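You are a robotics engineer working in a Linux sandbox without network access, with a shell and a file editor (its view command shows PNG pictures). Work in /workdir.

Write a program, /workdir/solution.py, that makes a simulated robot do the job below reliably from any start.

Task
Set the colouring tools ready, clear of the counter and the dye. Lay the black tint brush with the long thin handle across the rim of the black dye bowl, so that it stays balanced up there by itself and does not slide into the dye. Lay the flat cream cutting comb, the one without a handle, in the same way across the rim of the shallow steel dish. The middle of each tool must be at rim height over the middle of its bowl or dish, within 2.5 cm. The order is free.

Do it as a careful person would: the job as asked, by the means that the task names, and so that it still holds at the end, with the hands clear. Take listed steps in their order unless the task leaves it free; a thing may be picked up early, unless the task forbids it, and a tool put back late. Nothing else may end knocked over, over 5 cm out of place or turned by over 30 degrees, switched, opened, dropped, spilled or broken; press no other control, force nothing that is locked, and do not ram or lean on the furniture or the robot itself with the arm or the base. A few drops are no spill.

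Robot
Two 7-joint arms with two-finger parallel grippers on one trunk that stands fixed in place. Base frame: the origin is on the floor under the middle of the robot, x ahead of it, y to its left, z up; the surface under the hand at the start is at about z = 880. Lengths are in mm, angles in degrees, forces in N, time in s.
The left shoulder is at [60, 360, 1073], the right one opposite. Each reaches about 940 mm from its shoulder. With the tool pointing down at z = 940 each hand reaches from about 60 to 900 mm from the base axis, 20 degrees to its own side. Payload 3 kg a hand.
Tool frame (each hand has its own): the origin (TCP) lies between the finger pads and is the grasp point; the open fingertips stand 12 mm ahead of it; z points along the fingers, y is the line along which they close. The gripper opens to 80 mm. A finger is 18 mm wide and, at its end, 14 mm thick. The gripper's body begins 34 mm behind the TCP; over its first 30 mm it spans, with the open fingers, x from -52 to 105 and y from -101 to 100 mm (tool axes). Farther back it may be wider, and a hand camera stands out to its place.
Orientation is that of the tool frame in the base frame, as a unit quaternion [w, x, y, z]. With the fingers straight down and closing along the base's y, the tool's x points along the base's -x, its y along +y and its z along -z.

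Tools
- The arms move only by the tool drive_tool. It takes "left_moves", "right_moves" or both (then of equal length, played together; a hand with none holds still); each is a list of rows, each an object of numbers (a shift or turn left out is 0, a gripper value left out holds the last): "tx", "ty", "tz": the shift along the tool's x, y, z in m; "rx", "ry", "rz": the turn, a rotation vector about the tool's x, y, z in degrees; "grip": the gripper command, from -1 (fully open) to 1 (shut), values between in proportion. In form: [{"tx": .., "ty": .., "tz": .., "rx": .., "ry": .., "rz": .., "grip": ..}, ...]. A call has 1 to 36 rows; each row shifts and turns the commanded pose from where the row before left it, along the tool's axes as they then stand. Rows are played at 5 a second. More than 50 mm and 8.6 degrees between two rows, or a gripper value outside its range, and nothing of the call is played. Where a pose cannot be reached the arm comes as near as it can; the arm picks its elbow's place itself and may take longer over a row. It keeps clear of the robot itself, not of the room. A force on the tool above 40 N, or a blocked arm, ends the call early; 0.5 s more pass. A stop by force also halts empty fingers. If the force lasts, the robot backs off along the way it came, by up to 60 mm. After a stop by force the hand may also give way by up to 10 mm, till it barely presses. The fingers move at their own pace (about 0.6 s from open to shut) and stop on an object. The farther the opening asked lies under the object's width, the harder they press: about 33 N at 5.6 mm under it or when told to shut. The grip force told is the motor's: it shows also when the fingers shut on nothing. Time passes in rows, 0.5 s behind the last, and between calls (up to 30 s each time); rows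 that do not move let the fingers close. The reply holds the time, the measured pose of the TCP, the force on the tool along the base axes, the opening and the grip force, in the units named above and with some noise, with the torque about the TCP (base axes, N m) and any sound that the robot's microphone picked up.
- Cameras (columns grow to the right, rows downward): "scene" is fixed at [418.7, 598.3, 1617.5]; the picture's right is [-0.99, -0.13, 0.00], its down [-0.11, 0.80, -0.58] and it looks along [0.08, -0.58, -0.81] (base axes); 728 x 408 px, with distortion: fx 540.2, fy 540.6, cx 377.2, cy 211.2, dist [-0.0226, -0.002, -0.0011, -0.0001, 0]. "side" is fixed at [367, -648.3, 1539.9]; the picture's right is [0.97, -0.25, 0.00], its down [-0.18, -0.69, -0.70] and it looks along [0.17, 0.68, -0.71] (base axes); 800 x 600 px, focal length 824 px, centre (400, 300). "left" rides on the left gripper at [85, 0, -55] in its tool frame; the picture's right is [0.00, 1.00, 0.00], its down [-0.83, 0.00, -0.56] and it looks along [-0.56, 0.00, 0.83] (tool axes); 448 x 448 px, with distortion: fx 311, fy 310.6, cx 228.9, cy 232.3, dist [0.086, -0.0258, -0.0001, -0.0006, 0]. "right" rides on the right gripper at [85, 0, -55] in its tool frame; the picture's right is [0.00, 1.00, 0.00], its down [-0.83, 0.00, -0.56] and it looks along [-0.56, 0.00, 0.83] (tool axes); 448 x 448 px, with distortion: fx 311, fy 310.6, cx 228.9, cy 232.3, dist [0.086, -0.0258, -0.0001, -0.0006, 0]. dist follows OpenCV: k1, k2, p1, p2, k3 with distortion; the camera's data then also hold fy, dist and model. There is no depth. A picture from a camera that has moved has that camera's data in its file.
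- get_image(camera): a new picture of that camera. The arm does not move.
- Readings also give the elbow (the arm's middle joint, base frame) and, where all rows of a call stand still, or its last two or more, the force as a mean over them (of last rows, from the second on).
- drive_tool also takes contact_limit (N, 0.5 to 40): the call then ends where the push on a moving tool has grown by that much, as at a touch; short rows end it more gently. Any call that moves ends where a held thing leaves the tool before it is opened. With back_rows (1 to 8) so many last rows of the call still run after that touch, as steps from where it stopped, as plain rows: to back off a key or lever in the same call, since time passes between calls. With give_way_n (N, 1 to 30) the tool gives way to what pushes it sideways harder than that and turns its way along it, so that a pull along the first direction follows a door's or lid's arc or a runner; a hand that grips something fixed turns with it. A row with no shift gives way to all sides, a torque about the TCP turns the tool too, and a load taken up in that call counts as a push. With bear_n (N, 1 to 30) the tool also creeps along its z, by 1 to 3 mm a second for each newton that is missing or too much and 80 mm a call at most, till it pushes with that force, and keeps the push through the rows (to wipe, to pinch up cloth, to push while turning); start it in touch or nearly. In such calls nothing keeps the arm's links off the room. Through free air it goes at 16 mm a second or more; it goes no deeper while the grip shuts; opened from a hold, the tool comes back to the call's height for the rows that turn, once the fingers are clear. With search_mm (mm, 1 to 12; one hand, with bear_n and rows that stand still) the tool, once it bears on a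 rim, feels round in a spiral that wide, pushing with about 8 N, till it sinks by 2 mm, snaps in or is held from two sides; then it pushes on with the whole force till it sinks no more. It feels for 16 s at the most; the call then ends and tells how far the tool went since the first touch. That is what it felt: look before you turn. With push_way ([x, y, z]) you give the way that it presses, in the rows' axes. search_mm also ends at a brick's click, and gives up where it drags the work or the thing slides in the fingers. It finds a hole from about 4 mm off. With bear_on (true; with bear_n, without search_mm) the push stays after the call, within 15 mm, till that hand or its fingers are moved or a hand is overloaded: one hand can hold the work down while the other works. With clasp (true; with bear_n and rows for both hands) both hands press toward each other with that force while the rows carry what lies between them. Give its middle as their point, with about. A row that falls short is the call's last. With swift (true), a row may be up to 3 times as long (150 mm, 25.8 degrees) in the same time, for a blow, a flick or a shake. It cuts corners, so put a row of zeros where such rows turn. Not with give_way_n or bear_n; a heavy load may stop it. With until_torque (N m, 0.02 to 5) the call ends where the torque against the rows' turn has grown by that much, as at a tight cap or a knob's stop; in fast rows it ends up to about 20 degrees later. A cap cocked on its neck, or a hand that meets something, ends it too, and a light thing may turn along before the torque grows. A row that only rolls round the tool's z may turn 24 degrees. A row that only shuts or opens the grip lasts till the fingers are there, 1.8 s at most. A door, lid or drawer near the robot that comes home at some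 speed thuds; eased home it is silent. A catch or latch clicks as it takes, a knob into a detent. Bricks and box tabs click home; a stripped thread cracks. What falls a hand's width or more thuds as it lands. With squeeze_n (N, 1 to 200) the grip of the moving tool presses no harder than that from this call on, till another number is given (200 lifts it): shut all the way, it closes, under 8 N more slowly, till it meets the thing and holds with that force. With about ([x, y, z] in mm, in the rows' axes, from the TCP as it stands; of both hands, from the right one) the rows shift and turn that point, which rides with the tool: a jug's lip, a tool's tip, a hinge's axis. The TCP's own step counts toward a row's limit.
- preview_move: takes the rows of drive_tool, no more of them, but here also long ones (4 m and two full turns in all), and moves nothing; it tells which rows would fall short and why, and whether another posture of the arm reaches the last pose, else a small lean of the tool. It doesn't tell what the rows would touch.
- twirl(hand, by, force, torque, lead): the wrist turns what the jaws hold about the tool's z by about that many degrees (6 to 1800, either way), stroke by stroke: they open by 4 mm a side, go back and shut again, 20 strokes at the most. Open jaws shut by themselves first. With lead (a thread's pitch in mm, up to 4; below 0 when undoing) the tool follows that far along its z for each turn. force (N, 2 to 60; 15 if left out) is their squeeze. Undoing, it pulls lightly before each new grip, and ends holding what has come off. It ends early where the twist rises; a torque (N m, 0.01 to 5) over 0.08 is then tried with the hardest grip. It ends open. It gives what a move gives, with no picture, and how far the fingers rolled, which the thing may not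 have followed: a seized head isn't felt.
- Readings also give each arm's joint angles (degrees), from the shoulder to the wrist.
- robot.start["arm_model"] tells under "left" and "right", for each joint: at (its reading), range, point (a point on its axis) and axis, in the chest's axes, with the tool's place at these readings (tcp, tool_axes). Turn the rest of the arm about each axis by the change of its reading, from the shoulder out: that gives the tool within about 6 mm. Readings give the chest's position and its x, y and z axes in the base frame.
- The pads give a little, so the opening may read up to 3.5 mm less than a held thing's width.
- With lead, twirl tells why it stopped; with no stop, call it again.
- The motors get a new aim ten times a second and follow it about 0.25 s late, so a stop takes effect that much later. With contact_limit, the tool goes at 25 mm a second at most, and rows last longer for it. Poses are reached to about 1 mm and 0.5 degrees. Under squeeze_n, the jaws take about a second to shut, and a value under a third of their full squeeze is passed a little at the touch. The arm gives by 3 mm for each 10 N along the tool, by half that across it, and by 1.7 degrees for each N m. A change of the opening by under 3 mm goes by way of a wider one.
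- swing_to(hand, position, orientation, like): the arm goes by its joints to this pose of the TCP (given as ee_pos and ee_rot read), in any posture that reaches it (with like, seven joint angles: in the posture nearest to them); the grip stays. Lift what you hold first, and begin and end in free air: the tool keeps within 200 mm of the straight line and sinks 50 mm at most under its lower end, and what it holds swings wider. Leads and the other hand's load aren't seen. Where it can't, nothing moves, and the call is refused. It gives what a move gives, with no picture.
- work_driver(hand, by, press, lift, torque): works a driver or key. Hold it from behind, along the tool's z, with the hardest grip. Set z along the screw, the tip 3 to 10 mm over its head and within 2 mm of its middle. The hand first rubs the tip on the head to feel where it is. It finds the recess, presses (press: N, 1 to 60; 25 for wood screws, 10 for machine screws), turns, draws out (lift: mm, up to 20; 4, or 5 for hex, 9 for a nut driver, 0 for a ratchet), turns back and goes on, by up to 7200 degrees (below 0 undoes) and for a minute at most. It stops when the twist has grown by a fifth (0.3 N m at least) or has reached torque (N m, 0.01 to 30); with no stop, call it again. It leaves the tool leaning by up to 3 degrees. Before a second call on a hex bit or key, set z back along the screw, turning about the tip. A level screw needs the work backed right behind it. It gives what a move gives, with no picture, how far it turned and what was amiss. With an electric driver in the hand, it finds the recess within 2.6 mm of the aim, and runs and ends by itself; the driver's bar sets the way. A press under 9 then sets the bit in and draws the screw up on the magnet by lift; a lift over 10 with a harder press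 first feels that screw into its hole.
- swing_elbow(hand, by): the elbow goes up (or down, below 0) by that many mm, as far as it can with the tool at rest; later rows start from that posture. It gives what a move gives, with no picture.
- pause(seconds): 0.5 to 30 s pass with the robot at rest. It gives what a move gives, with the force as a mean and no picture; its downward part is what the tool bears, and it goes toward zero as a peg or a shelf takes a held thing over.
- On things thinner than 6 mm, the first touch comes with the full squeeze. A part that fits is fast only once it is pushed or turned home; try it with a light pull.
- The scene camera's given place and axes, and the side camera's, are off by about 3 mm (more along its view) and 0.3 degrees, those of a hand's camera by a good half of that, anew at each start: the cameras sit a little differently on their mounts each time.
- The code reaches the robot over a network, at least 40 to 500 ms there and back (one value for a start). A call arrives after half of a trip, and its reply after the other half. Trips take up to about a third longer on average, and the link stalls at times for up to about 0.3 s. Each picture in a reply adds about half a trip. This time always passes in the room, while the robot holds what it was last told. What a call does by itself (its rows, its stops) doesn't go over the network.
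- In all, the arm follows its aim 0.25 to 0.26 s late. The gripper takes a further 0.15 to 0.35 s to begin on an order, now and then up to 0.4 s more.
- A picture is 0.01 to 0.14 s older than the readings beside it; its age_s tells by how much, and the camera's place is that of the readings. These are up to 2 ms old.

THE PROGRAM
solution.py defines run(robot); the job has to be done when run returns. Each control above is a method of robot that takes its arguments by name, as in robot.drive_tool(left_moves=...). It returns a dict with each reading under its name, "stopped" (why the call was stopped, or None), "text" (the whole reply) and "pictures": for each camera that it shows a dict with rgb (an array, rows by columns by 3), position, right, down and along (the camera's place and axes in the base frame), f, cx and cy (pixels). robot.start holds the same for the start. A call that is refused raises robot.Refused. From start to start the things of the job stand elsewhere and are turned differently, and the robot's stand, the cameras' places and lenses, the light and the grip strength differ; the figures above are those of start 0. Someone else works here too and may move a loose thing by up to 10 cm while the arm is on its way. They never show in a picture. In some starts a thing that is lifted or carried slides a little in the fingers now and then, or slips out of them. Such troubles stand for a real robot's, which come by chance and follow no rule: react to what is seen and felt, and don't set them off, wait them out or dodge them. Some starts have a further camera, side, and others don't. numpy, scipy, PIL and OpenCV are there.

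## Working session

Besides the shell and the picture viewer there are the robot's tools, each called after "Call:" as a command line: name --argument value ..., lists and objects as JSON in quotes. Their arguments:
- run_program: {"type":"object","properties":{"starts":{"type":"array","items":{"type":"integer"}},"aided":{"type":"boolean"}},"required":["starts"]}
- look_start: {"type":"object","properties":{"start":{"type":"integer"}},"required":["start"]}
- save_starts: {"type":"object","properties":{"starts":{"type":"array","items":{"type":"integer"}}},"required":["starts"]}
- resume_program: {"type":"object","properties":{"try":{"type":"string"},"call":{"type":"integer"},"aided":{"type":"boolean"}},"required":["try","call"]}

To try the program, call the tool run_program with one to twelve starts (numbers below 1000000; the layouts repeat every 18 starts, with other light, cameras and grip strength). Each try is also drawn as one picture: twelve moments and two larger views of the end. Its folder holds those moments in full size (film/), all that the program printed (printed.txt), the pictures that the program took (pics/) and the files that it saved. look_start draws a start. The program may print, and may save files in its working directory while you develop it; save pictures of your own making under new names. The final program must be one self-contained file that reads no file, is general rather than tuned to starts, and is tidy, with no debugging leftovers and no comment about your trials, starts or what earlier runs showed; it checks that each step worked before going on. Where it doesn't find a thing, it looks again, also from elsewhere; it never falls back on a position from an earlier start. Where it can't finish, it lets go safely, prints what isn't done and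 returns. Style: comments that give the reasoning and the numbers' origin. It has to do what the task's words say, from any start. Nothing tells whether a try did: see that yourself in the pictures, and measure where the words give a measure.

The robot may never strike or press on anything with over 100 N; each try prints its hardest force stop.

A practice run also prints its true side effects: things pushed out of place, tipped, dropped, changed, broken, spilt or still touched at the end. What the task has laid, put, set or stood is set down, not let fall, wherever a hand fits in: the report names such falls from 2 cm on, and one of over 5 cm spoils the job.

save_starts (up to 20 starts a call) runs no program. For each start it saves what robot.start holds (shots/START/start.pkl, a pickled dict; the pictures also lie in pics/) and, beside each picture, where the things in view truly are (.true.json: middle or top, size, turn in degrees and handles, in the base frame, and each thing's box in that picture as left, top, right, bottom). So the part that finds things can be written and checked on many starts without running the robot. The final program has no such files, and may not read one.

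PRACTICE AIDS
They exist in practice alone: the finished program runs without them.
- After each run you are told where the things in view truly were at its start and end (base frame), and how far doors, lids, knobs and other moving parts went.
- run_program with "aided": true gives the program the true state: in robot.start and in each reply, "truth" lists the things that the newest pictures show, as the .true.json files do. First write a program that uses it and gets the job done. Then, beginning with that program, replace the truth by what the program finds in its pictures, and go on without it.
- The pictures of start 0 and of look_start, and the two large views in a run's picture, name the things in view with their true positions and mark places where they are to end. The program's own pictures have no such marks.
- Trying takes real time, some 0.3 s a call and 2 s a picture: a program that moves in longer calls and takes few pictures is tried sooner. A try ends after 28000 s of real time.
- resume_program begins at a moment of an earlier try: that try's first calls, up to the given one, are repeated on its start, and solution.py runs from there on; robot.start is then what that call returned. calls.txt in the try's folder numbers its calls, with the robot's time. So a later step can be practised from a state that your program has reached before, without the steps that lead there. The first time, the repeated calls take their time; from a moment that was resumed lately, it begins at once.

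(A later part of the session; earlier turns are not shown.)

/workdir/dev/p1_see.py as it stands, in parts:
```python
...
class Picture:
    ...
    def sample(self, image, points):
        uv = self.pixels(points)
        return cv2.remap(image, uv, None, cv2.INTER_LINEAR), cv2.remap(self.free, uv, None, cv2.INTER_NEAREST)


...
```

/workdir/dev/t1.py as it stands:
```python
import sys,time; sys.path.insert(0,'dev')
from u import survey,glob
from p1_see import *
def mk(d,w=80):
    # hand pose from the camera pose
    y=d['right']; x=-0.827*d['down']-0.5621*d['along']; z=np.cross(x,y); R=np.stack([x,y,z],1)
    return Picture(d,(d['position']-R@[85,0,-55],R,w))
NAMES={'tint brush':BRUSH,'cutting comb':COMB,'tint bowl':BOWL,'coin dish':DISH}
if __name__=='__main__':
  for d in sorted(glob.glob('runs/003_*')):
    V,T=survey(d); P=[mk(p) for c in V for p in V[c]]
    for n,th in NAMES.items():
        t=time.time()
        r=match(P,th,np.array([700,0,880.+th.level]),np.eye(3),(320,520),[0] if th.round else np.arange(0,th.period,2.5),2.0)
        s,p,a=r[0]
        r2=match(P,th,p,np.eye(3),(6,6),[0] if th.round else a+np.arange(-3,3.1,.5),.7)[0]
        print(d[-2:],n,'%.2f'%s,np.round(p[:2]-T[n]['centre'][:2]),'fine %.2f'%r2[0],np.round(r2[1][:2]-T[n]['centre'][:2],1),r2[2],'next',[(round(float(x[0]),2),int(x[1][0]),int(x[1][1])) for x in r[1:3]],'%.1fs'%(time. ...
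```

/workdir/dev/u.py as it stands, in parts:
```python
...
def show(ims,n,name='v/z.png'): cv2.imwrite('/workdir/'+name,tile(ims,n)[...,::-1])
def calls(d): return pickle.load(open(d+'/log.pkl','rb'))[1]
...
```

```bash
cd /workdir; head -40 runs/005_start18/log.txt | cut -c1-260; cat dev/x1.py; ls runs/005_start18 runs/004_start25
```

```text
TEST cutting comb 0 0 0.6
   #4 t7.0 left n14 [530.3, 255.5, 953.6] F [0.2, -0.1, -1.0] w 52.7 0.1 q7 -65.3  
   #5 t8.5 left n4 [530.2, 255.6, 899.0] F [0.1, 0.1, -0.5] w 52.7 0.1 q7 -65.8  
   TRUTH #5 cutting comb [540. 172. 882. -77.   0.]
   #6 t10.6 left n8 [530.0, 255.5, 892.2] F [0.2, 0.3, 0.4] w 52.7 0.0 q7 -65.8 stopped in row 7 (left hand): TOUCH 
   #7 t11.5 left n1 [530.1, 255.6, 892.2] F [-1.2, -0.5, -0.1] w 52.7 0.1 q7 -65.8  
   #8 t12.4 left n1 [529.9, 255.6, 893.1] F [1.0, 0.6, 0.5] w 52.7 0.0 q7 -65.8  
   #9 t13.3 left n1 [529.9, 255.6, 893.1] F [0.1, 0.5, 0.3] w 52.7 0.0 q7 -65.8  
   #10 t14.2 left n1 [530.1, 256.6, 893.0] F [-0.3, -0.4, -0.1] w 52.7 0.0 q7 -65.9  
gap 0.8 3
   #11 t15.7 left n2 [530.3, 256.1, 892.9] F [-0.5, 0.6, -1.1] w 28.0 30.5 q7 -65.8  
   TRUTH #11 cutting comb [548. 173. 882. -78.   0.]
   #12 t17.0 left n3 [530.4, 255.2, 911.2] F [-0.3, 0.8, -0.1] w 28.0 29.9 q7 -65.6  
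   TRUTH #12 cutting comb [548. 172. 900. -78.   0.]
   #14 t25.2 left n36 [529.5, 204.0, 910.3] F [0.4, -0.2, 0.0] w 28.0 29.6 q7 -25.5  
   TRUTH #14 cutting comb [591. 145. 900. -44.   0.]
   #15 t27.3 left n6 [529.3, 256.4, 911.0] F [0.2, 0.4, 0.0] w 28.0 29.8 q7 -65.1  
   TRUTH #15 cutting comb [547. 173. 900. -78.   0.]
RESULT 0 0 0.6 [([530.0, 256.0, 882.0], -78.0, 0), ([548.0, 172.0, 900.0], -78.0, 0), ([547.0, 173.0, 900.0], -78.0, 0), ([547.0, 173.0, 900.0], -78.0, 0)] 28.0
   #19 t39.9 left n3 [529.4, 255.9, 895.1] F [-0.5, -0.5, -1.3] w 28.0 29.8 q7 -65.7  
   TRUTH #19 cutting comb [547. 173. 884. -78.   0.]
   #20 t41.4 left n2 [529.3, 255.9, 895.1] F [-0.7, 0.0, 0.4] w 53.0 0.0 q7 -65.7  
   #21 t42.9 left n4 [528.9, 255.8, 996.5] F [0.8, 0.2, -0.4] w 53.0 0.2 q7 -65.5  
TEST cutting comb -75 0 0.6
   #23 t45.1 left n6 [562.0, 100.2, 953.0] F [0.4, -0.7, 0.1] w 53.0 0.0 q7 -49.3  
   #24 t46.6 left n4 [561.9, 99.6, 900.2] F [1.4, -0.3, 2.1] w 53.0 0.2 q7 -49.5  ['heard: thud']
   TRUTH #24 hair clip [542.  47. 882. -65.   1.]
   #25 t48.0 left n9 [562.2, 99.1, 900.0] F [1.3, -0.6, 1.7] w 52.8 0.1 q7 -49.5 stopped in row 3 (left hand): TOUCH 
   #26 t48.9 left n1 [561.7, 99.9, 900.5] F [1.2, -0.3, 1.7] w 52.8 0.1 q7 -49.5  
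gap 0.5 1
   #27 t50.6 left n2 [561.4, 100.0, 900.6] F [0.8, -0.3, 1.6] w 0.0 21.0 q7 -49.4  
   TRUTH #27 cutting comb [552. 175. 882. -74.   0.]
   TRUTH #27 hair clip [569.  53. 881. -65.   1.]
   #28 t51.9 left n3 [561.8, 100.7, 917.4] F [-0.9, 0.1, -1.1] w 0.0 21.8 q7 -49.5  
   #30 t60.2 left n36 [562.3, 49.1, 918.3] F [0.3, 0.1, -0.4] w 0.0 21.5 q7 -11.0  
   #31 t62.2 left n6 [561.9, 100.6, 918.2] F [-0.2, 0.5, 0.2] w 0.0 21.4 q7 -48.9  
RESULT -75 0 0.6 [([547.0, 173.0, 882.0], -78.0, 0), ([552.0, 175.0, 882.0], -74.0, 0), ([552.0, 175.0, 882.0], -74.0, 0), ([552.0, 175.0, 882.0], -74.0, 0)] 0.0
   #35 t74.9 left n3 [561.9, 100.3, 902.6] F [-0.9, -0.9, 1.7] w 0.0 21.8 q7 -48.5  
   #36 t76.6 left n2 [561.9, 100.4, 902.6] F [-0.8, 0.1, 1.0] w 52.4 0.0 q7 -48.7  
   TRUTH #36 hair clip [543.  46. 881. -64.   1.]
def run(robot):
    job=Job(robot); L,R=job.arms
    job.move_both([np.r_[a.aim[:2],1210,0,0] for a in job.arms]); job.move_both([(480,300,1210,0,0),(480,-400,1210,0,0)])
    def truth(arm,name):
        r=robot.get_image(camera=arm.name); return [t for t in r['truth'] if t['name']==name][0]
    for tool,name,arm,tests in ((COMB,'cutting comb',L,[(0,180,0,.6),(-75,180,0,.6),(-75,180,0,1.3),(-75,180,10,.6),(-75,180,20,.6),(-75,180,-10,.6),(-40,180,20,.6),(0,180,-20,.6)]),(BRUSH,'tint brush',R,[(60,180,0,.6),(60,180,0,2),(60,180,10,.6)])):
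        for site,flip,tilt,gap in tests:
            t=truth(arm,name); g=Grip(arm,tool,site,flip,tilt); c=g.carrier(False)
            st=np.array([*t['centre'][:2],880,(t['yaw']+flip)-(180 if tool is COMB else 0)],float)
            if tool is COMB: g=Grip(arm,tool,-site,0,tilt); c=g.carrier(False)
            print('TEST',name,site,tilt,gap)
            try:
                arm.move(c.pose(st+[0,0,60,0]),opening=g.opening); arm.move(c.pose(st+[0,0,6,0]),step=15)
                arm.play(arm.rows_to([c.pose(st-[0,0,6,0])],1.5),contact_limit=4); arm.aim=arm.pose(); z0=arm.position[2]
                for k in range(4):
                    d=z0+gap-arm.position[2]
                    if abs(d)<.25: break
                    arm.play(arm.rows_to([arm.raised(d)],2))
                print('gap',round(arm.position[2]-z0,1),k)
                arm.play([{'grip':1},{}])
                arm.move(arm.raised(18),step=8); a=truth(arm,name); p=arm.aim.copy()
                arm.move(p+[0,-60,0,40,0],p,p+[0,-60,0,40,0],p,p+[0,-60,0,40,0],p,step=20); b=truth(arm,name)
                robot.pause(seconds=10); e=truth(arm,name)
                print('RESULT',site,tilt,gap,[(x['centre'],x['yaw'],x['tilt']) for x in (t,a,b,e)],arm.opening)
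                arm.move(arm.raised(-16),step=8)
            except Setback as s: print('RESULT',site,tilt,gap,'fail',s)
            arm.set_opening(g.opening); arm.move(arm.raised(100))
runs/004_start25:
calls.txt
film
film.png
log.pkl
log.txt
pics
printed.txt
solution.py

runs/005_start18:
calls.txt
film
film.png
log.pkl
log.txt
pics
printed.txt
solution.py
```

View /workdir/start0/pics/000_scene.png

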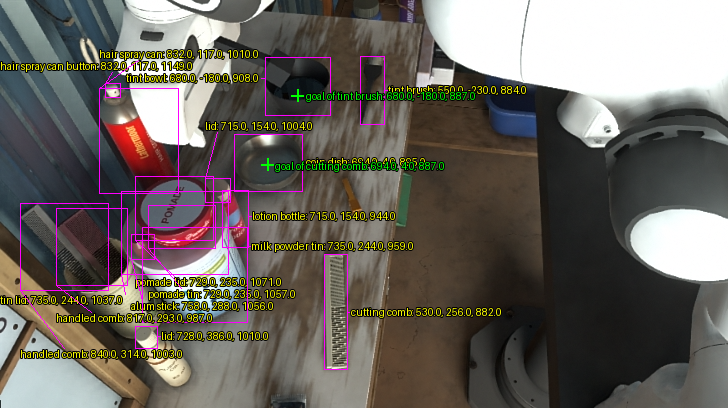

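View /workdir/start0/pics/000_side.png

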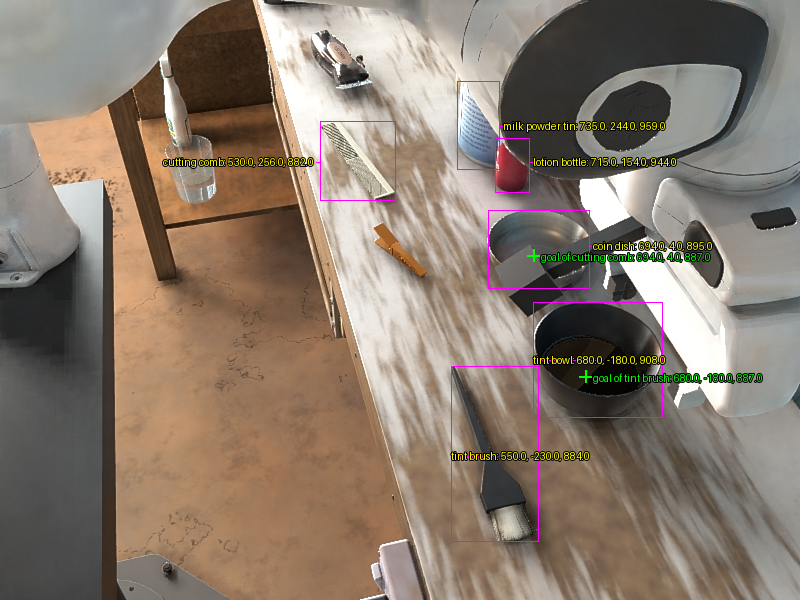

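```bash
cd /workdir; cut -c1-200 runs/004_start18/log.txt; echo; cut -c1-200 runs/004_start25/log.txt | head -90
```

```text
survey dye bowl [(([ 682., -182.,  936.]), (0.0), (0.54)), (([704., 247., 936.]), (0.0), (0.16)), (([ 760., -388.,  936.]), (0.0), (0.16))]
survey steel dish [(([696.,   4., 911.]), (0.0), (0.36)), (([716., 247., 911.]), (0.0), (0.16))]
survey tint brush [(([ 551., -231.,  880.]), (270.0), (0.79)), (([ 666., -181.,  936.]), (19.0), (0.25))]
survey cutting comb [(([530., 255., 880.]), (102.0), (0.73)), (([ 473., -407.,  880.]), (90.5), (0.44)), (([ 475., -375.,  880.]), (89.5), (0.44))]
plan 0.7 left 30 180 0 [530.  255.3 880.  -78. ] [696.   4. 911.  10.]
   #21 t40.6 left n2 [479.3, 400.1, 1209.5] F [-0.9, -0.2, -0.1] w 53.0 0.1 q7 -3.2  
   #22 t44.1 left n14 [523.0, 283.5, 1000.6] F [-0.9, 0.3, 0.5] w 53.0 0.1 q7 -67.7  
   #23 t45.1 left n1 [523.0, 283.5, 1000.7] F [0.5, -0.3, 0.0] w 53.0 0.1 q7 -67.6  
look 110 [528.7 255.3 880. ] 102.0 0.72
   #25 t46.8 left n3 [520.3, 283.0, 936.9] F [0.5, 0.2, 0.1] w 53.0 0.1 q7 -68.3  
look 45 [527.4 261.9 880. ] 102.0 0.68
   #27 t48.4 left n2 [519.5, 290.8, 904.9] F [-0.1, 1.1, 1.7] w 53.0 0.0 q7 -70.0  
look 14 [528.1 256.5 880. ] 102.0 0.78
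   #29 t49.9 left n1 [520.7, 285.8, 897.5] F [-0.5, -0.5, 0.1] w 53.0 0.0 q7 -69.5  
   #30 t51.9 left n9 [521.3, 286.2, 892.4] F [-0.6, -0.4, 0.5] w 53.0 0.0 q7 -69.8 stopped in row 6 (left hand): the force on the tool changed by as much as was asked; the commanded pose now lies on t
touch stopped in row 6 (left hand): the force on the tool changed by as much as was asked; the commanded pose now lies on the row's line, as far along as the tool got 880.4
   #31 t53.6 left n6 [521.6, 286.2, 892.6] F [0.4, 0.3, -0.9] w 44.7 0.1 q7 -69.7 stopped in row 4 (left hand): the force on the tool passed its limit at 40 N (the readings are from after the stop); t
shut 44.7 880.6
the fingers did not close on the cutting comb
   #32 t55.1 left n2 [521.7, 286.2, 892.5] F [-0.2, -0.1, 0.3] w 52.7 0.1 q7 -69.7  ['stops so far: 1, the hardest at 40 N']
   #33 t56.5 left n3 [523.1, 286.2, 971.0] F [0.9, -0.8, 0.4] w 52.7 0.0 q7 -68.2  ['stops so far: 1, the hardest at 40 N']
   #34 t59.8 left n13 [480.1, 399.8, 1209.4] F [0.5, -1.3, -0.4] w 52.7 0.1 q7 -3.7  ['stops so far: 1, the hardest at 40 N']
survey dye bowl [(([ 681., -183.,  936.]), (0.0), (0.54)), (([704., 247., 936.]), (0.0), (0.16)), (([ 760., -389.,  936.]), (0.0), (0.15))]
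survey steel dish [(([696.,   4., 911.]), (0.0), (0.35)), (([715., 242., 911.]), (0.0), (0.16))]
survey tint brush [(([ 551., -231.,  880.]), (270.0), (0.78)), (([ 671., -190.,  936.]), (38.0), (0.25))]
survey cutting comb [(([528., 255., 880.]), (102.0), (0.75)), (([ 474., -376.,  880.]), (89.5), (0.45)), (([ 473., -407.,  880.]), (90.5), (0.44))]
plan 0.7 left 30 180 0 [528.  254.7 880.  -78. ] [696.   4. 911.  10.]
   #55 t100.5 left n2 [480.7, 399.5, 1209.2] F [-0.6, -0.3, -0.4] w 52.7 0.1 q7 -2.7  ['stops so far: 1, the hardest at 40 N']
   #56 t104.1 left n14 [521.0, 283.9, 1001.8] F [-1.1, 0.8, 0.8] w 52.7 0.0 q7 -67.4  ['stops so far: 1, the hardest at 40 N']
   #57 t105.0 left n1 [520.9, 283.6, 1001.7] F [-0.8, -0.5, 1.0] w 52.7 0.0 q7 -67.3  ['stops so far: 1, the hardest at 40 N']
look 110 [526.  258.1 880. ] 102.0 0.71
   #59 t106.7 left n3 [519.5, 287.3, 936.7] F [0.5, -0.4, 0.9] w 52.7 0.0 q7 -68.6  ['stops so far: 1, the hardest at 40 N']
look 45 [525.3 262.2 880. ] 102.0 0.69
   #61 t108.3 left n2 [518.6, 291.8, 905.9] F [0.2, 0.4, -0.3] w 52.7 0.0 q7 -69.9  ['stops so far: 1, the hardest at 40 N']
look 14 [526.6 255.5 880. ] 102.0 0.78
   #63 t109.8 left n1 [519.8, 285.8, 898.5] F [0.3, 0.8, 0.2] w 52.7 0.1 q7 -69.4  ['stops so far: 1, the hardest at 40 N']
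   #64 t112.0 left n9 [520.8, 285.1, 892.3] F [-0.6, -0.5, -0.1] w 52.7 0.1 q7 -69.6 stopped in row 7 (left hand): the force on the tool changed by as much as was asked; the commanded pose now lies on
touch stopped in row 7 (left hand): the force on the tool changed by as much as was asked; the commanded pose now lies on the row's line, as far along as the tool got 880.3
   #65 t113.7 left n6 [520.3, 285.6, 892.4] F [-0.2, 0.6, 1.9] w 49.6 0.2 q7 -69.6 stopped in row 4 (left hand): the force on the tool passed its limit at 40 N (the readings are from after the stop); 
   TRUTH #65 cutting comb [527. 255. 882. -78.   0.]
shut 49.6 880.4
the fingers did not close on the cutting comb
   #66 t114.8 left n2 [520.2, 285.5, 892.2] F [-1.0, -0.2, 0.8] w 52.9 0.0 q7 -69.6  ['stops so far: 2, the hardest at 40 N']
   #67 t116.1 left n3 [518.6, 286.8, 969.4] F [0.6, -0.2, 0.4] w 52.9 0.1 q7 -67.9  ['stops so far: 2, the hardest at 40 N']
   #68 t119.4 left n13 [480.2, 399.2, 1209.2] F [-0.7, -0.4, -0.8] w 52.9 0.1 q7 -2.9  ['stops so far: 2, the hardest at 40 N']
survey dye bowl [(([ 682., -182.,  936.]), (0.0), (0.53)), (([704., 247., 936.]), (0.0), (0.16)), (([ 761., -388.,  936.]), (0.0), (0.16))]
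survey steel dish [(([696.,   4., 911.]), (0.0), (0.34)), (([716., 247., 911.]), (0.0), (0.17)), (([ 787., -402.,  911.]), (0.0), (0.15))]
survey tint brush [(([ 551., -231.,  880.]), (270.0), (0.78)), (([576., 482., 880.]), (285.0), (0.4)), (([ 671., -189.,  936.]), (34.0), (0.25))]
survey cutting comb [(([527., 254., 880.]), (102.5), (0.73)), (([ 473., -407.,  880.]), (90.5), (0.47)), (([ 473., -375.,  880.]), (90.5), (0.45))]
plan 0.7 left 30 180 0 [526.7 254.  880.  -77.5] [696.   4. 911.  10.]
   #89 t160.2 left n2 [479.3, 399.3, 1211.6] F [-0.3, -0.6, 0.2] w 52.9 0.1 q7 -2.6  ['stops so far: 2, the hardest at 40 N']
   #90 t163.5 left n13 [518.1, 282.9, 1002.1] F [-0.4, -1.1, 0.3] w 52.9 0.1 q7 -66.4  ['stops so far: 2, the hardest at 40 N']
   #91 t164.4 left n1 [518.1, 282.6, 1001.9] F [0.3, -0.6, 0.0] w 52.9 0.0 q7 -66.2  ['stops so far: 2, the hardest at 40 N']
look 110 [525.4 254.6 880. ] 102.5 0.75
   #93 t166.2 left n3 [518.3, 284.0, 937.3] F [0.5, 0.6, 0.0] w 52.9 0.1 q7 -67.4  ['stops so far: 2, the hardest at 40 N']
look 45 [524.1 261.9 880. ] 102.5 0.69
   #95 t167.8 left n2 [516.0, 291.2, 907.6] F [-0.3, 0.7, -0.8] w 52.9 0.0 q7 -68.9  ['stops so far: 2, the hardest at 40 N']
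look 14 [525.4 255.2 880. ] 102.5 0.78
   #97 t169.2 left n1 [516.6, 283.1, 899.7] F [0.2, 0.1, 0.9] w 52.9 0.1 q7 -68.1  ['stops so far: 2, the hardest at 40 N']
   #98 t171.3 left n9 [517.9, 284.3, 892.5] F [0.1, 0.3, 0.9] w 52.9 0.2 q7 -68.6 stopped in row 7 (left hand): the force on the tool changed by as much as was asked; the commanded pose now lies on th
touch stopped in row 7 (left hand): the force on the tool changed by as much as was asked; the commanded pose now lies on the row's line, as far along as the tool got 880.5
   #99 t173.8 left n6 [517.8, 284.1, 892.3] F [-1.1, -0.9, 4.0] w 27.7 29.7 q7 -68.6  ['stops so far: 2, the hardest at 40 N']
shut 27.7 880.3
   #100 t175.5 left n2 [518.7, 283.8, 906.4] F [-0.5, -0.3, -0.2] w 27.7 30.0 q7 -68.7  ['stops so far: 2, the hardest at 40 N']
   TRUTH #100 cutting comb [526. 254. 896. -77.   0.]
   #102 t180.9 left n22 [664.7, -2.0, 942.2] F [-0.2, -0.1, -0.2] w 27.7 29.9 q7 39.0  ['stops so far: 2, the hardest at 40 N']
   TRUTH #102 cutting comb [695.   3. 932.  10.   0.]
vessel [691.4   0.  911. ] 0.33 27.7
   #104 t182.4 left n2 [664.6, -1.4, 927.4] F [0.5, 0.4, -0.7] w 27.7 30.2 q7 39.4  ['stops so far: 2, the hardest at 40 N']
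   TRUTH #104 cutting comb [695.   4. 917.  11.   0.]
   #106 t186.0 left n11 [665.1, -2.5, 923.1] F [-0.4, -0.1, 0.5] w 27.7 29.8 q7 39.5 stopped in row 11 (left hand): the force on the tool changed by as much as was asked; the commanded pose now lies o
   TRUTH #106 cutting comb [695.   3. 913.  11.   0.]
lowered stopped in row 11 (left hand): the force on the tool changed by as much as was asked; the commanded pose now lies on the row's line, as far along as the tool got 910.8000000000001
   #108 t187.7 left n2 [665.1, -2.5, 923.1] F [0.3, 0.1, -0.3] w 43.0 0.1 q7 39.5  ['stops so far: 2, the hardest at 40 N']
   #109 t189.4 left n5 [665.2, -2.4, 971.8] F [0.0, 0.8, -1.3] w 43.0 0.2 q7 39.7  ['stops so far: 2, the hardest at 40 N']
   #111 t194.8 left n19 [482.4, 401.2, 1210.6] F [-0.4, -0.1, -0.6] w 43.0 0.0 q7 2.5  ['stops so far: 2, the hardest at 40 N']
survey dye bowl [(([ 682., -182.,  936.]), (0.0), (0.54)), (([704., 247., 936.]), (0.0), (0.16))]
survey steel dish [(([691.,   5., 911.]), (0.0), (0.23))]
survey tint brush [(([ 551., -231.,  880.]), (270.0), (0.79)), (([ 671., -190.,  936.]), (31.5), (0.25))]
survey cutting comb [(([ 473., -407.,  880.]), (90.5), (0.45)), (([ 473., -376.,  880.]), (90.5), (0.44)), (([477., 320., 880.]), (90.0), (0.4))]
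plan 1.1 right 60 180 0 [ 551.3 -231.3  880.    90. ] [ 682. -182.  936.   90.]
   #132 t234.0 right n2 [479.5, -402.4, 1210.3] F [-0.1, -0.5, 0.2] w 62.0 0.0 q7 -6.4  ['stops so far: 2, the hardest at 40 N']
   #133 t237.9 right n16 [551.6, -295.7, 1002.3] F [0.6, 0.9, -0.3] w 62.0 0.0 q7 -82.1  ['stops so far: 2, the hardest at 40 N']
   #134 t238.8 right n1 [552.0, -292.2, 1002.1] F [0.2, -0.2, -0.1] w 62.0 0.1 q7 -82.1  ['stops so far: 2, the hardest at 40 N']
   #135 t239.7 right n1 [551.6, -291.5, 1002.4] F [-0.1, 0.7, 0.4] w 62.0 0.1 q7 -82.0  ['stops so far: 2, the hardest at 40 N']
look 110 [ 553.9 -228.6  880. ] 269.5 0.78
   #137 t241.4 right n3 [553.9, -289.0, 937.5] F [0.2, 0.2, 0.5] w 62.0 0.1 q7 -81.3  ['stops so far: 2, the hardest at 40 N']
look 45 [ 553.8 -227.2  880. ] 269.5 0.65
   #139 t243.0 right n2 [553.7, -286.4, 906.6] F [0.0, 0.4, 0.0] w 62.0 0.1 q7 -80.9  ['stops so far: 2, the hardest at 40 N']
look 14 [ 557.8 -226.5  880. ] 266.5 0.62
   #141 t244.4 right n1 [554.4, -286.2, 899.4] F [-0.5, 0.0, 0.2] w 62.0 0.1 q7 -77.7  ['stops so far: 2, the hardest at 40 N']
   #142 t246.5 right n9 [555.6, -285.8, 892.3] F [-0.7, -0.4, 0.6] w 62.0 0.1 q7 -77.7 stopped in row 7 (right hand): the force on the tool changed by as much as was asked; the commanded pose now lies
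touch stopped in row 7 (right hand): the force on the tool changed by as much as was asked; the commanded pose now lies on the row's line, as far along as the tool got 880.3
   #143 t248.8 right n6 [554.4, -285.9, 892.3] F [-1.3, -1.1, 2.3] w 38.0 30.4 q7 -77.6  ['stops so far: 2, the hardest at 40 N']
   TRUTH #143 tint brush [ 554. -230.  884.  -89.    0.]
shut 38.0 880.3
   #144 t249.9 right n2 [554.5, -287.0, 906.7] F [-0.5, -0.4, -0.6] w 38.0 30.2 q7 -77.8  ['stops so far: 2, the hardest at 40 N']
   TRUTH #144 tint brush [ 554. -231.  898.  -90.    0.]
   #146 t253.2 right n11 [680.6, -241.3, 967.1] F [0.8, 0.1, -0.1] w 38.0 30.2 q7 -78.8  ['stops so far: 2, the hardest at 40 N']
   TRUTH #146 tint brush [ 677. -185.  959.  -86.    0.]
vessel [ 668.  -156.7  936. ] 0.19 38.0
   #148 t254.6 right n2 [681.4, -241.5, 952.1] F [0.2, 0.0, 0.3] w 38.0 30.5 q7 -78.7  ['stops so far: 2, the hardest at 40 N']
   TRUTH #148 tint brush [ 678. -185.  944.  -86.    0.]
   #150 t257.9 right n11 [682.6, -242.6, 947.9] F [-0.1, -0.3, 0.6] w 38.0 29.5 q7 -78.8 stopped in row 11 (right hand): the force on the tool changed by as much as was asked; the commanded pose now l
   TRUTH #150 tint brush [ 679. -186.  940.  -86.    0.]
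lowered stopped in row 11 (right hand): the force on the tool changed by as much as was asked; the commanded pose now lies on the row's line, as far along as the tool got 935.6
   #152 t259.8 right n2 [682.6, -242.6, 947.9] F [-0.5, 0.1, 0.5] w 51.9 0.0 q7 -78.8  ['stops so far: 2, the hardest at 40 N']
   #153 t261.5 right n5 [682.4, -241.4, 997.5] F [-0.4, 0.0, -0.5] w 51.9 0.1 q7 -78.8  ['stops so far: 2, the hardest at 40 N']
   #155 t265.5 right n15 [478.6, -397.3, 1210.2] F [1.3, 0.1, -0.9] w 51.9 0.2 q7 -3.7  ['stops so far: 2, the hardest at 40 N']
survey dye bowl [(([ 681., -182.,  936.]), (0.0), (0.48)), (([704., 247., 936.]), (0.0), (0.16))]
survey steel dish [(([697.,   5., 911.]), (0.0), (0.23))]
survey tint brush [(([ 455., -375.,  880.]), (92.0), (0.4)), (([576., 482., 880.]), (285.0), (0.4)), (([ 686., -191.,  936.]), (269.0), (0.36))]
survey cutting comb [(([ 473., -376.,  880.]), (90.5), (0.45)), (([ 473., -405.,  880.]), (90.5), (0.43))]
Traceback (most recent call last):
  File "solution.py", line 685, in run
    try: _run(_Proxy(robot))
         ~~~~^^^^^^^^^^^^^^^
  File "solution.py", line 654, in run
    Job(robot).run()
    ~~~~~~~~~~~~~~^^
  File "solution.py", line 650, in run
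    self.transfer(*todo[0])
    ~~~~~~~~~~~~~^^^^^^^^^^
  File "solution.py", line 633, in transfer
    raise Setback(f"no clear grip on the {tool.name}")
<run_path>.Setback: no clear grip on the tint brush

real time 304.81368255615234

survey dye bowl [(([ 731., -133.,  936.]), (0.0), (0.58)), (([796.,  45., 936.]), (0.0), (0.19))]
survey steel dish [(([815.,  46., 911.]), (0.0), (0.44))]
survey tint brush [(([ 601., -182.,  880.]), (270.5), (0.73)), (([ 926., -390.,  880.]), (272.5), (0.41)), (([ 723., -144.,  936.]), (39.5), (0.25))]
survey cutting comb [(([631., 259., 880.]), (102.0), (0.77)), (([ 523., -325.,  880.]), (90.5), (0.49)), (([ 523., -350.,  880.]), (90.5), (0.39))]
plan 7.8 left 75 0 20 [631.3 259.3 880.  102. ] [ 814.6   46.   911.  -160. ]
   #21 t45.2 left n2 [480.2, 399.7, 1209.2] F [-1.3, -0.3, -0.4] w 53.1 0.1 q7 -2.5  
   #22 t49.6 left n18 [615.5, 336.2, 1004.7] F [-0.4, 0.2, 0.0] w 53.1 0.0 q7 83.4  
   #23 t50.6 left n1 [615.3, 336.5, 1004.4] F [-1.2, 0.0, -0.3] w 53.1 0.1 q7 83.3  
look 110 [634.6 260.  880. ] 102.0 0.88
   #25 t52.6 left n3 [617.9, 336.6, 940.0] F [-0.6, 0.0, 0.0] w 53.1 0.0 q7 78.5  
look 45 [633.9 260.  880. ] 101.5 0.87
   #27 t54.3 left n2 [618.0, 337.0, 907.9] F [0.7, 1.1, 0.5] w 53.1 0.0 q7 75.4  
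look 14 [633.9 260.7 880. ] 102.0 0.82
   #29 t55.9 left n1 [617.1, 337.8, 900.1] F [-0.2, 0.6, -0.7] w 53.1 0.1 q7 75.1  
   #30 t58.0 left n9 [616.7, 337.8, 894.6] F [0.6, -0.7, 0.3] w 53.1 0.0 q7 74.6 stopped in row 7 (left hand): the force on the tool changed by as much as was asked; the commanded pose now lies on the
touch stopped in row 7 (left hand): the force on the tool changed by as much as was asked; the commanded pose now lies on the row's line, as far along as the tool got 880.2455072606381
   #31 t60.4 left n6 [616.7, 337.3, 894.6] F [0.5, -0.4, 3.7] w 27.9 31.2 q7 74.1  
shut 27.9 880.2455072606381
   #32 t62.3 left n2 [618.1, 339.2, 907.4] F [-1.1, 1.1, 0.2] w 27.9 31.0 q7 75.1  
   TRUTH #32 cutting comb [635. 261. 896. -78.   0.]
   #34 t70.7 left n36 [633.0, -7.5, 943.7] F [0.2, -0.3, 0.3] w 27.9 31.2 q7 -8.0  
   TRUTH #34 cutting comb [581.  53. 928. 131.   2.]
   #35 t76.0 left n22 [732.0, 19.0, 942.7] F [1.1, 0.0, -0.7] w 0.0 23.6 q7 -105.7 stopped in row 22 (left hand): the held thing left the tool; the commanded pose is now the measured one ['stopped in 
   TRUTH #35 cutting comb [786.  47. 913.  18.   0.]
the left arm was stopped: stopped in row 22 (left hand): the held thing left the tool; the commanded pose is now the measured one
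   #36 t77.6 left n2 [731.8, 19.0, 943.1] F [0.8, -0.5, 0.1] w 52.8 0.0 q7 -105.7  
   #37 t78.6 left n1 [732.2, 19.4, 969.8] F [-0.2, 1.1, -0.6] w 52.8 0.1 q7 -107.3  
   #38 t86.6 left n32 [480.9, 397.6, 1213.6] F [-0.5, 0.1, 0.2] w 52.8 0.0 q7 -16.9  
   #39 t87.6 left n1 [480.5, 399.7, 1210.5] F [-0.4, 0.3, 0.3] w 52.8 0.2 q7 -17.3  
survey dye bowl [(([ 732., -133.,  936.]), (0.0), (0.57))]
survey steel dish [(([815.,  46., 911.]), (0.0), (0.3)), (([763., 296., 911.]), (0.0), (0.21))]
survey tint brush [(([ 601., -182.,  880.]), (270.5), (0.72)), (([ 724., -143.,  936.]), (47.0), (0.24))]
survey cutting comb [(([ 523., -325.,  880.]), (90.5), (0.5)), (([783.,  46., 911.]), (18.5), (0.45))]
plan 9.7 right -75 0 -10 [ 523.3 -325.3  880.    90.5] [814.7  46.  911.   75. ]
   #60 t131.3 right n2 [482.4, -400.7, 1212.0] F [0.2, 0.1, -0.6] w 52.5 0.1 q7 -5.8  
   #61 t135.3 right n16 [526.9, -403.5, 1005.5] F [1.3, 0.4, -0.4] w 52.5 0.1 q7 -104.8  
   #62 t136.3 right n1 [526.8, -403.5, 1005.3] F [0.3, -0.1, 0.4] w 52.5 0.1 q7 -104.5  
look 110 [ 526.6 -324.6  880. ] 89.5 0.53
   #64 t138.2 right n3 [527.4, -400.2, 941.1] F [0.3, -0.2, 0.5] w 52.5 0.1 q7 -107.8  
look 45 [ 527.9 -323.9  880. ] 89.5 0.56
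   #66 t140.0 right n2 [529.5, -401.5, 910.0] F [-0.6, 0.6, 1.6] w 52.5 0.0 q7 -110.9  
look 14 [ 527.9 -325.3  880. ] 89.5 0.55
   #68 t141.5 right n1 [529.5, -402.7, 902.9] F [-0.3, -0.8, -0.7] w 52.5 0.0 q7 -111.8  
   #69 t143.9 right n9 [529.5, -403.4, 893.5] F [0.3, -0.1, 0.4] w 52.5 0.1 q7 -112.9 stopped in row 8 (right hand): the force on the tool changed by as much as was asked; the commanded pose now lies 
touch stopped in row 8 (right hand): the force on the tool changed by as much as was asked; the commanded pose now lies on the row's line, as far along as the tool got 880.1194733648512
   #70 t146.4 right n6 [530.1, -403.7, 893.6] F [-0.1, -0.9, 3.5] w 0.0 22.1 q7 -112.9  
shut 0.0 880.2194733648512
the fingers did not close on the cutting comb
   #71 t147.8 right n2 [529.8, -403.7, 893.6] F [0.3, 0.4, 0.2] w 15.3 0.1 q7 -112.7 stopped in row 1 (right hand): the force on the tool passed its limit at 40 N (the readings are from after the stop
   #72 t149.2 right n3 [530.4, -402.1, 969.3] F [-0.6, 0.6, -0.2] w 15.3 0.0 q7 -105.6  ['stops so far: 1, the hardest at 40 N']
   #73 t153.2 right n16 [481.3, -400.2, 1210.9] F [-0.4, 0.3, 0.3] w 15.3 0.0 q7 -5.1  ['stops so far: 1, the hardest at 40 N']
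survey dye bowl [(([ 731., -132.,  936.]), (0.0), (0.59))]
survey steel dish [(([815.,  46., 911.]), (0.0), (0.29)), (([763., 293., 911.]), (0.0), (0.2))]
survey tint brush [(([ 601., -182.,  880.]), (270.5), (0.73)), (([ 718., -139.,  936.]), (25.0), (0.25))]
survey cutting comb [(([ 523., -325.,  880.]), (90.5), (0.48)), (([783.,  46., 911.]), (18.0), (0.42))]
plan 7.3 right -75 0 -10 [ 523.3 -324.7  880.    90.5] [814.6  46.  911.   70. ]
   #94 t196.5 right n2 [482.9, -401.8, 1209.8] F [0.2, -0.6, 1.0] w 52.3 0.1 q7 -6.0  ['stops so far: 1, the hardest at 40 N']
   #95 t200.5 right n16 [524.4, -403.1, 1003.7] F [0.3, -0.1, -0.3] w 52.3 0.0 q7 -104.5  ['stops so far: 1, the hardest at 40 N']
   #96 t201.5 right n1 [524.4, -403.0, 1003.2] F [-0.1, 0.1, -0.4] w 52.3 0.1 q7 -104.4  ['stops so far: 1, the hardest at 40 N']
look 110 [ 527.3 -324.   880. ] 89.5 0.54
   #98 t203.6 right n3 [527.4, -402.0, 938.1] F [0.0, 0.8, 0.2] w 52.3 0.2 q7 -108.1  ['stops so far: 1, the hardest at 40 N']
look 45 [ 528.  -325.3  880. ] 89.5 0.56
   #100 t205.3 right n2 [527.7, -404.5, 907.7] F [1.2, -1.0, 0.1] w 52.3 0.0 q7 -111.3  ['stops so far: 1, the hardest at 40 N']
look 14 [ 528.  -324.6  880. ] 89.5 0.54
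   #102 t206.9 right n1 [528.5, -403.2, 900.6] F [0.3, -0.8, -0.3] w 52.3 0.1 q7 -111.9  ['stops so far: 1, the hardest at 40 N']
   #103 t209.0 right n9 [528.3, -403.2, 893.8] F [-0.6, 0.3, -0.6] w 52.5 0.0 q7 -112.7 stopped in row 7 (right hand): the force on the tool changed by as much as was asked; the commanded pose now lie
touch stopped in row 7 (right hand): the force on the tool changed by as much as was asked; the commanded pose now lies on the row's line, as far along as the tool got 880.4194733648511
   #104 t210.8 right n6 [528.3, -402.8, 893.6] F [0.2, 0.7, 0.0] w 47.0 0.1 q7 -112.7 stopped in row 4 (right hand): the force on the tool passed its limit at 40 N (the readings are from after the sto
shut 47.0 880.2194733648512
the fingers did not close on the cutting comb
   #105 t212.4 right n2 [528.2, -403.0, 893.6] F [-0.2, -0.4, 0.1] w 52.9 0.1 q7 -112.7  ['stops so far: 2, the hardest at 40 N']
   #106 t214.0 right n3 [527.9, -404.7, 970.8] F [0.1, 1.2, 0.7] w 52.9 0.0 q7 -105.8  ['stops so far: 2, the hardest at 40 N']
   #107 t217.8 right n15 [478.5, -401.1, 1211.4] F [0.3, 0.3, -0.2] w 52.9 0.1 q7 -5.5  ['stops so far: 2, the hardest at 40 N']
survey dye bowl [(([ 731., -132.,  936.]), (0.0), (0.58))]
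survey steel dish [(([815.,  46., 911.]), (0.0), (0.28)), (([763., 296., 911.]), (0.0), (0.2))]
survey tint brush [(([ 601., -183.,  880.]), (270.5), (0.72)), (([ 722., -144.,  936.]), (37.5), (0.25))]
survey cutting comb [(([ 523., -325.,  880.]), (90.5), (0.48))]
plan 1.8 right 60 180 0 [ 601.3 -182.7  880.    90.5] [ 731.3 -132.   936.    90. ]
   #128 t258.0 right n2 [479.9, -400.2, 1210.3] F [1.0, -0.6, 0.0] w 61.6 0.1 q7 -6.2  ['stops so far: 2, the hardest at 40 N']
   #129 t262.0 right n16 [602.3, -242.3, 1002.6] F [0.9, -0.2, -0.2] w 61.6 0.2 q7 -77.9  ['stops so far: 2, the hardest at 40 N']
   #130 t263.0 right n1 [602.1, -243.0, 1002.3] F [0.8, 1.4, 0.3] w 61.6 0.2 q7 -77.8  ['stops so far: 2, the hardest at 40 N']
look 110 [ 603.9 -179.3  880. ] 269.5 0.78
   #132 t264.9 right n3 [604.5, -239.6, 937.2] F [0.0, 1.2, -0.1] w 61.6 0.0 q7 -76.4  ['stops so far: 2, the hardest at 40 N']
look 45 [ 603.8 -177.9  880. ] 269.0 0.66
   #134 t266.9 right n2 [603.6, -237.9, 907.1] F [0.3, 0.1, 0.2] w 61.6 0.0 q7 -74.9  ['stops so far: 2, the hardest at 40 N']
look 14 [ 607.1 -177.8  880. ] 266.5 0.62
   #136 t268.6 right n1 [603.9, -238.3, 899.2] F [1.1, -0.8, 0.1] w 61.6 0.0 q7 -72.5  ['stops so far: 2, the hardest at 40 N']
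   #137 t271.0 right n9 [604.3, -237.9, 892.2] F [0.3, 0.2, 0.4] w 61.6 0.1 q7 -72.4 stopped in row 8 (right hand): the force on the tool changed by as much as was asked; the commanded pose now lies o
touch stopped in row 8 (right hand): the force on the tool changed by as much as was asked; the commanded pose now lies on the row's line, as far along as the tool got 880.2
   #138 t273.6 right n6 [604.7, -237.7, 892.2] F [0.4, 2.1, 2.3] w 37.1 30.7 q7 -72.4  ['stops so far: 2, the hardest at 40 N']
```

```bash
cd /workdir
cat > dev/t3.py <<'E'
import sys; sys.path.insert(0,'dev')
from u import *
from t1 import *
def surveys(d):
    L=calls(d); out=[]; cur=[]
    for n,name,k,r in L:
        if name=='get_image' and k['camera'] in('left','right'):
            p=r['pictures'][k['camera']]
            if p['position'][2]>1240: cur.append((k['camera'],p,r.get('truth',[])))
            if len(cur)==12: out.append(cur); cur=[]
    return out
if __name__=='__main__':
  ims=[]
  for d in ('runs/004_start18','runs/004_start25'):
    S=surveys(d)[-1]; T={t['name']:t for c,p,tr in S for t in tr}
    P=[mk(p,50) for c,p,tr in S]
    for n,z in(('tint bowl',942),('coin dish',914)):
        c=np.array(T[n]['centre'][:2]); a,b=np.meshgrid(np.arange(-120,120,.7),np.arange(-120,120,.7),indexing='ij')
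        g=np.dstack([c[0]-a,c[1]-b,0*a+z])
        v=[p.sample(p.rgb,g) for p in P]; w=sum(f.astype(float) for _,f in v); ims.append(sum(i*f[...,None].astype(float) for i,f in v)/np.maximum(w,1)[...,None])
        best=sorted(range(12),key=lambda i:abs(P[i].position[1]-c[1]))
        ims+= [v[best[0]][0],v[best[4]][0]]
  show(ims,3)
E
python3 dev/t3.py
```

```text
(no output)
```

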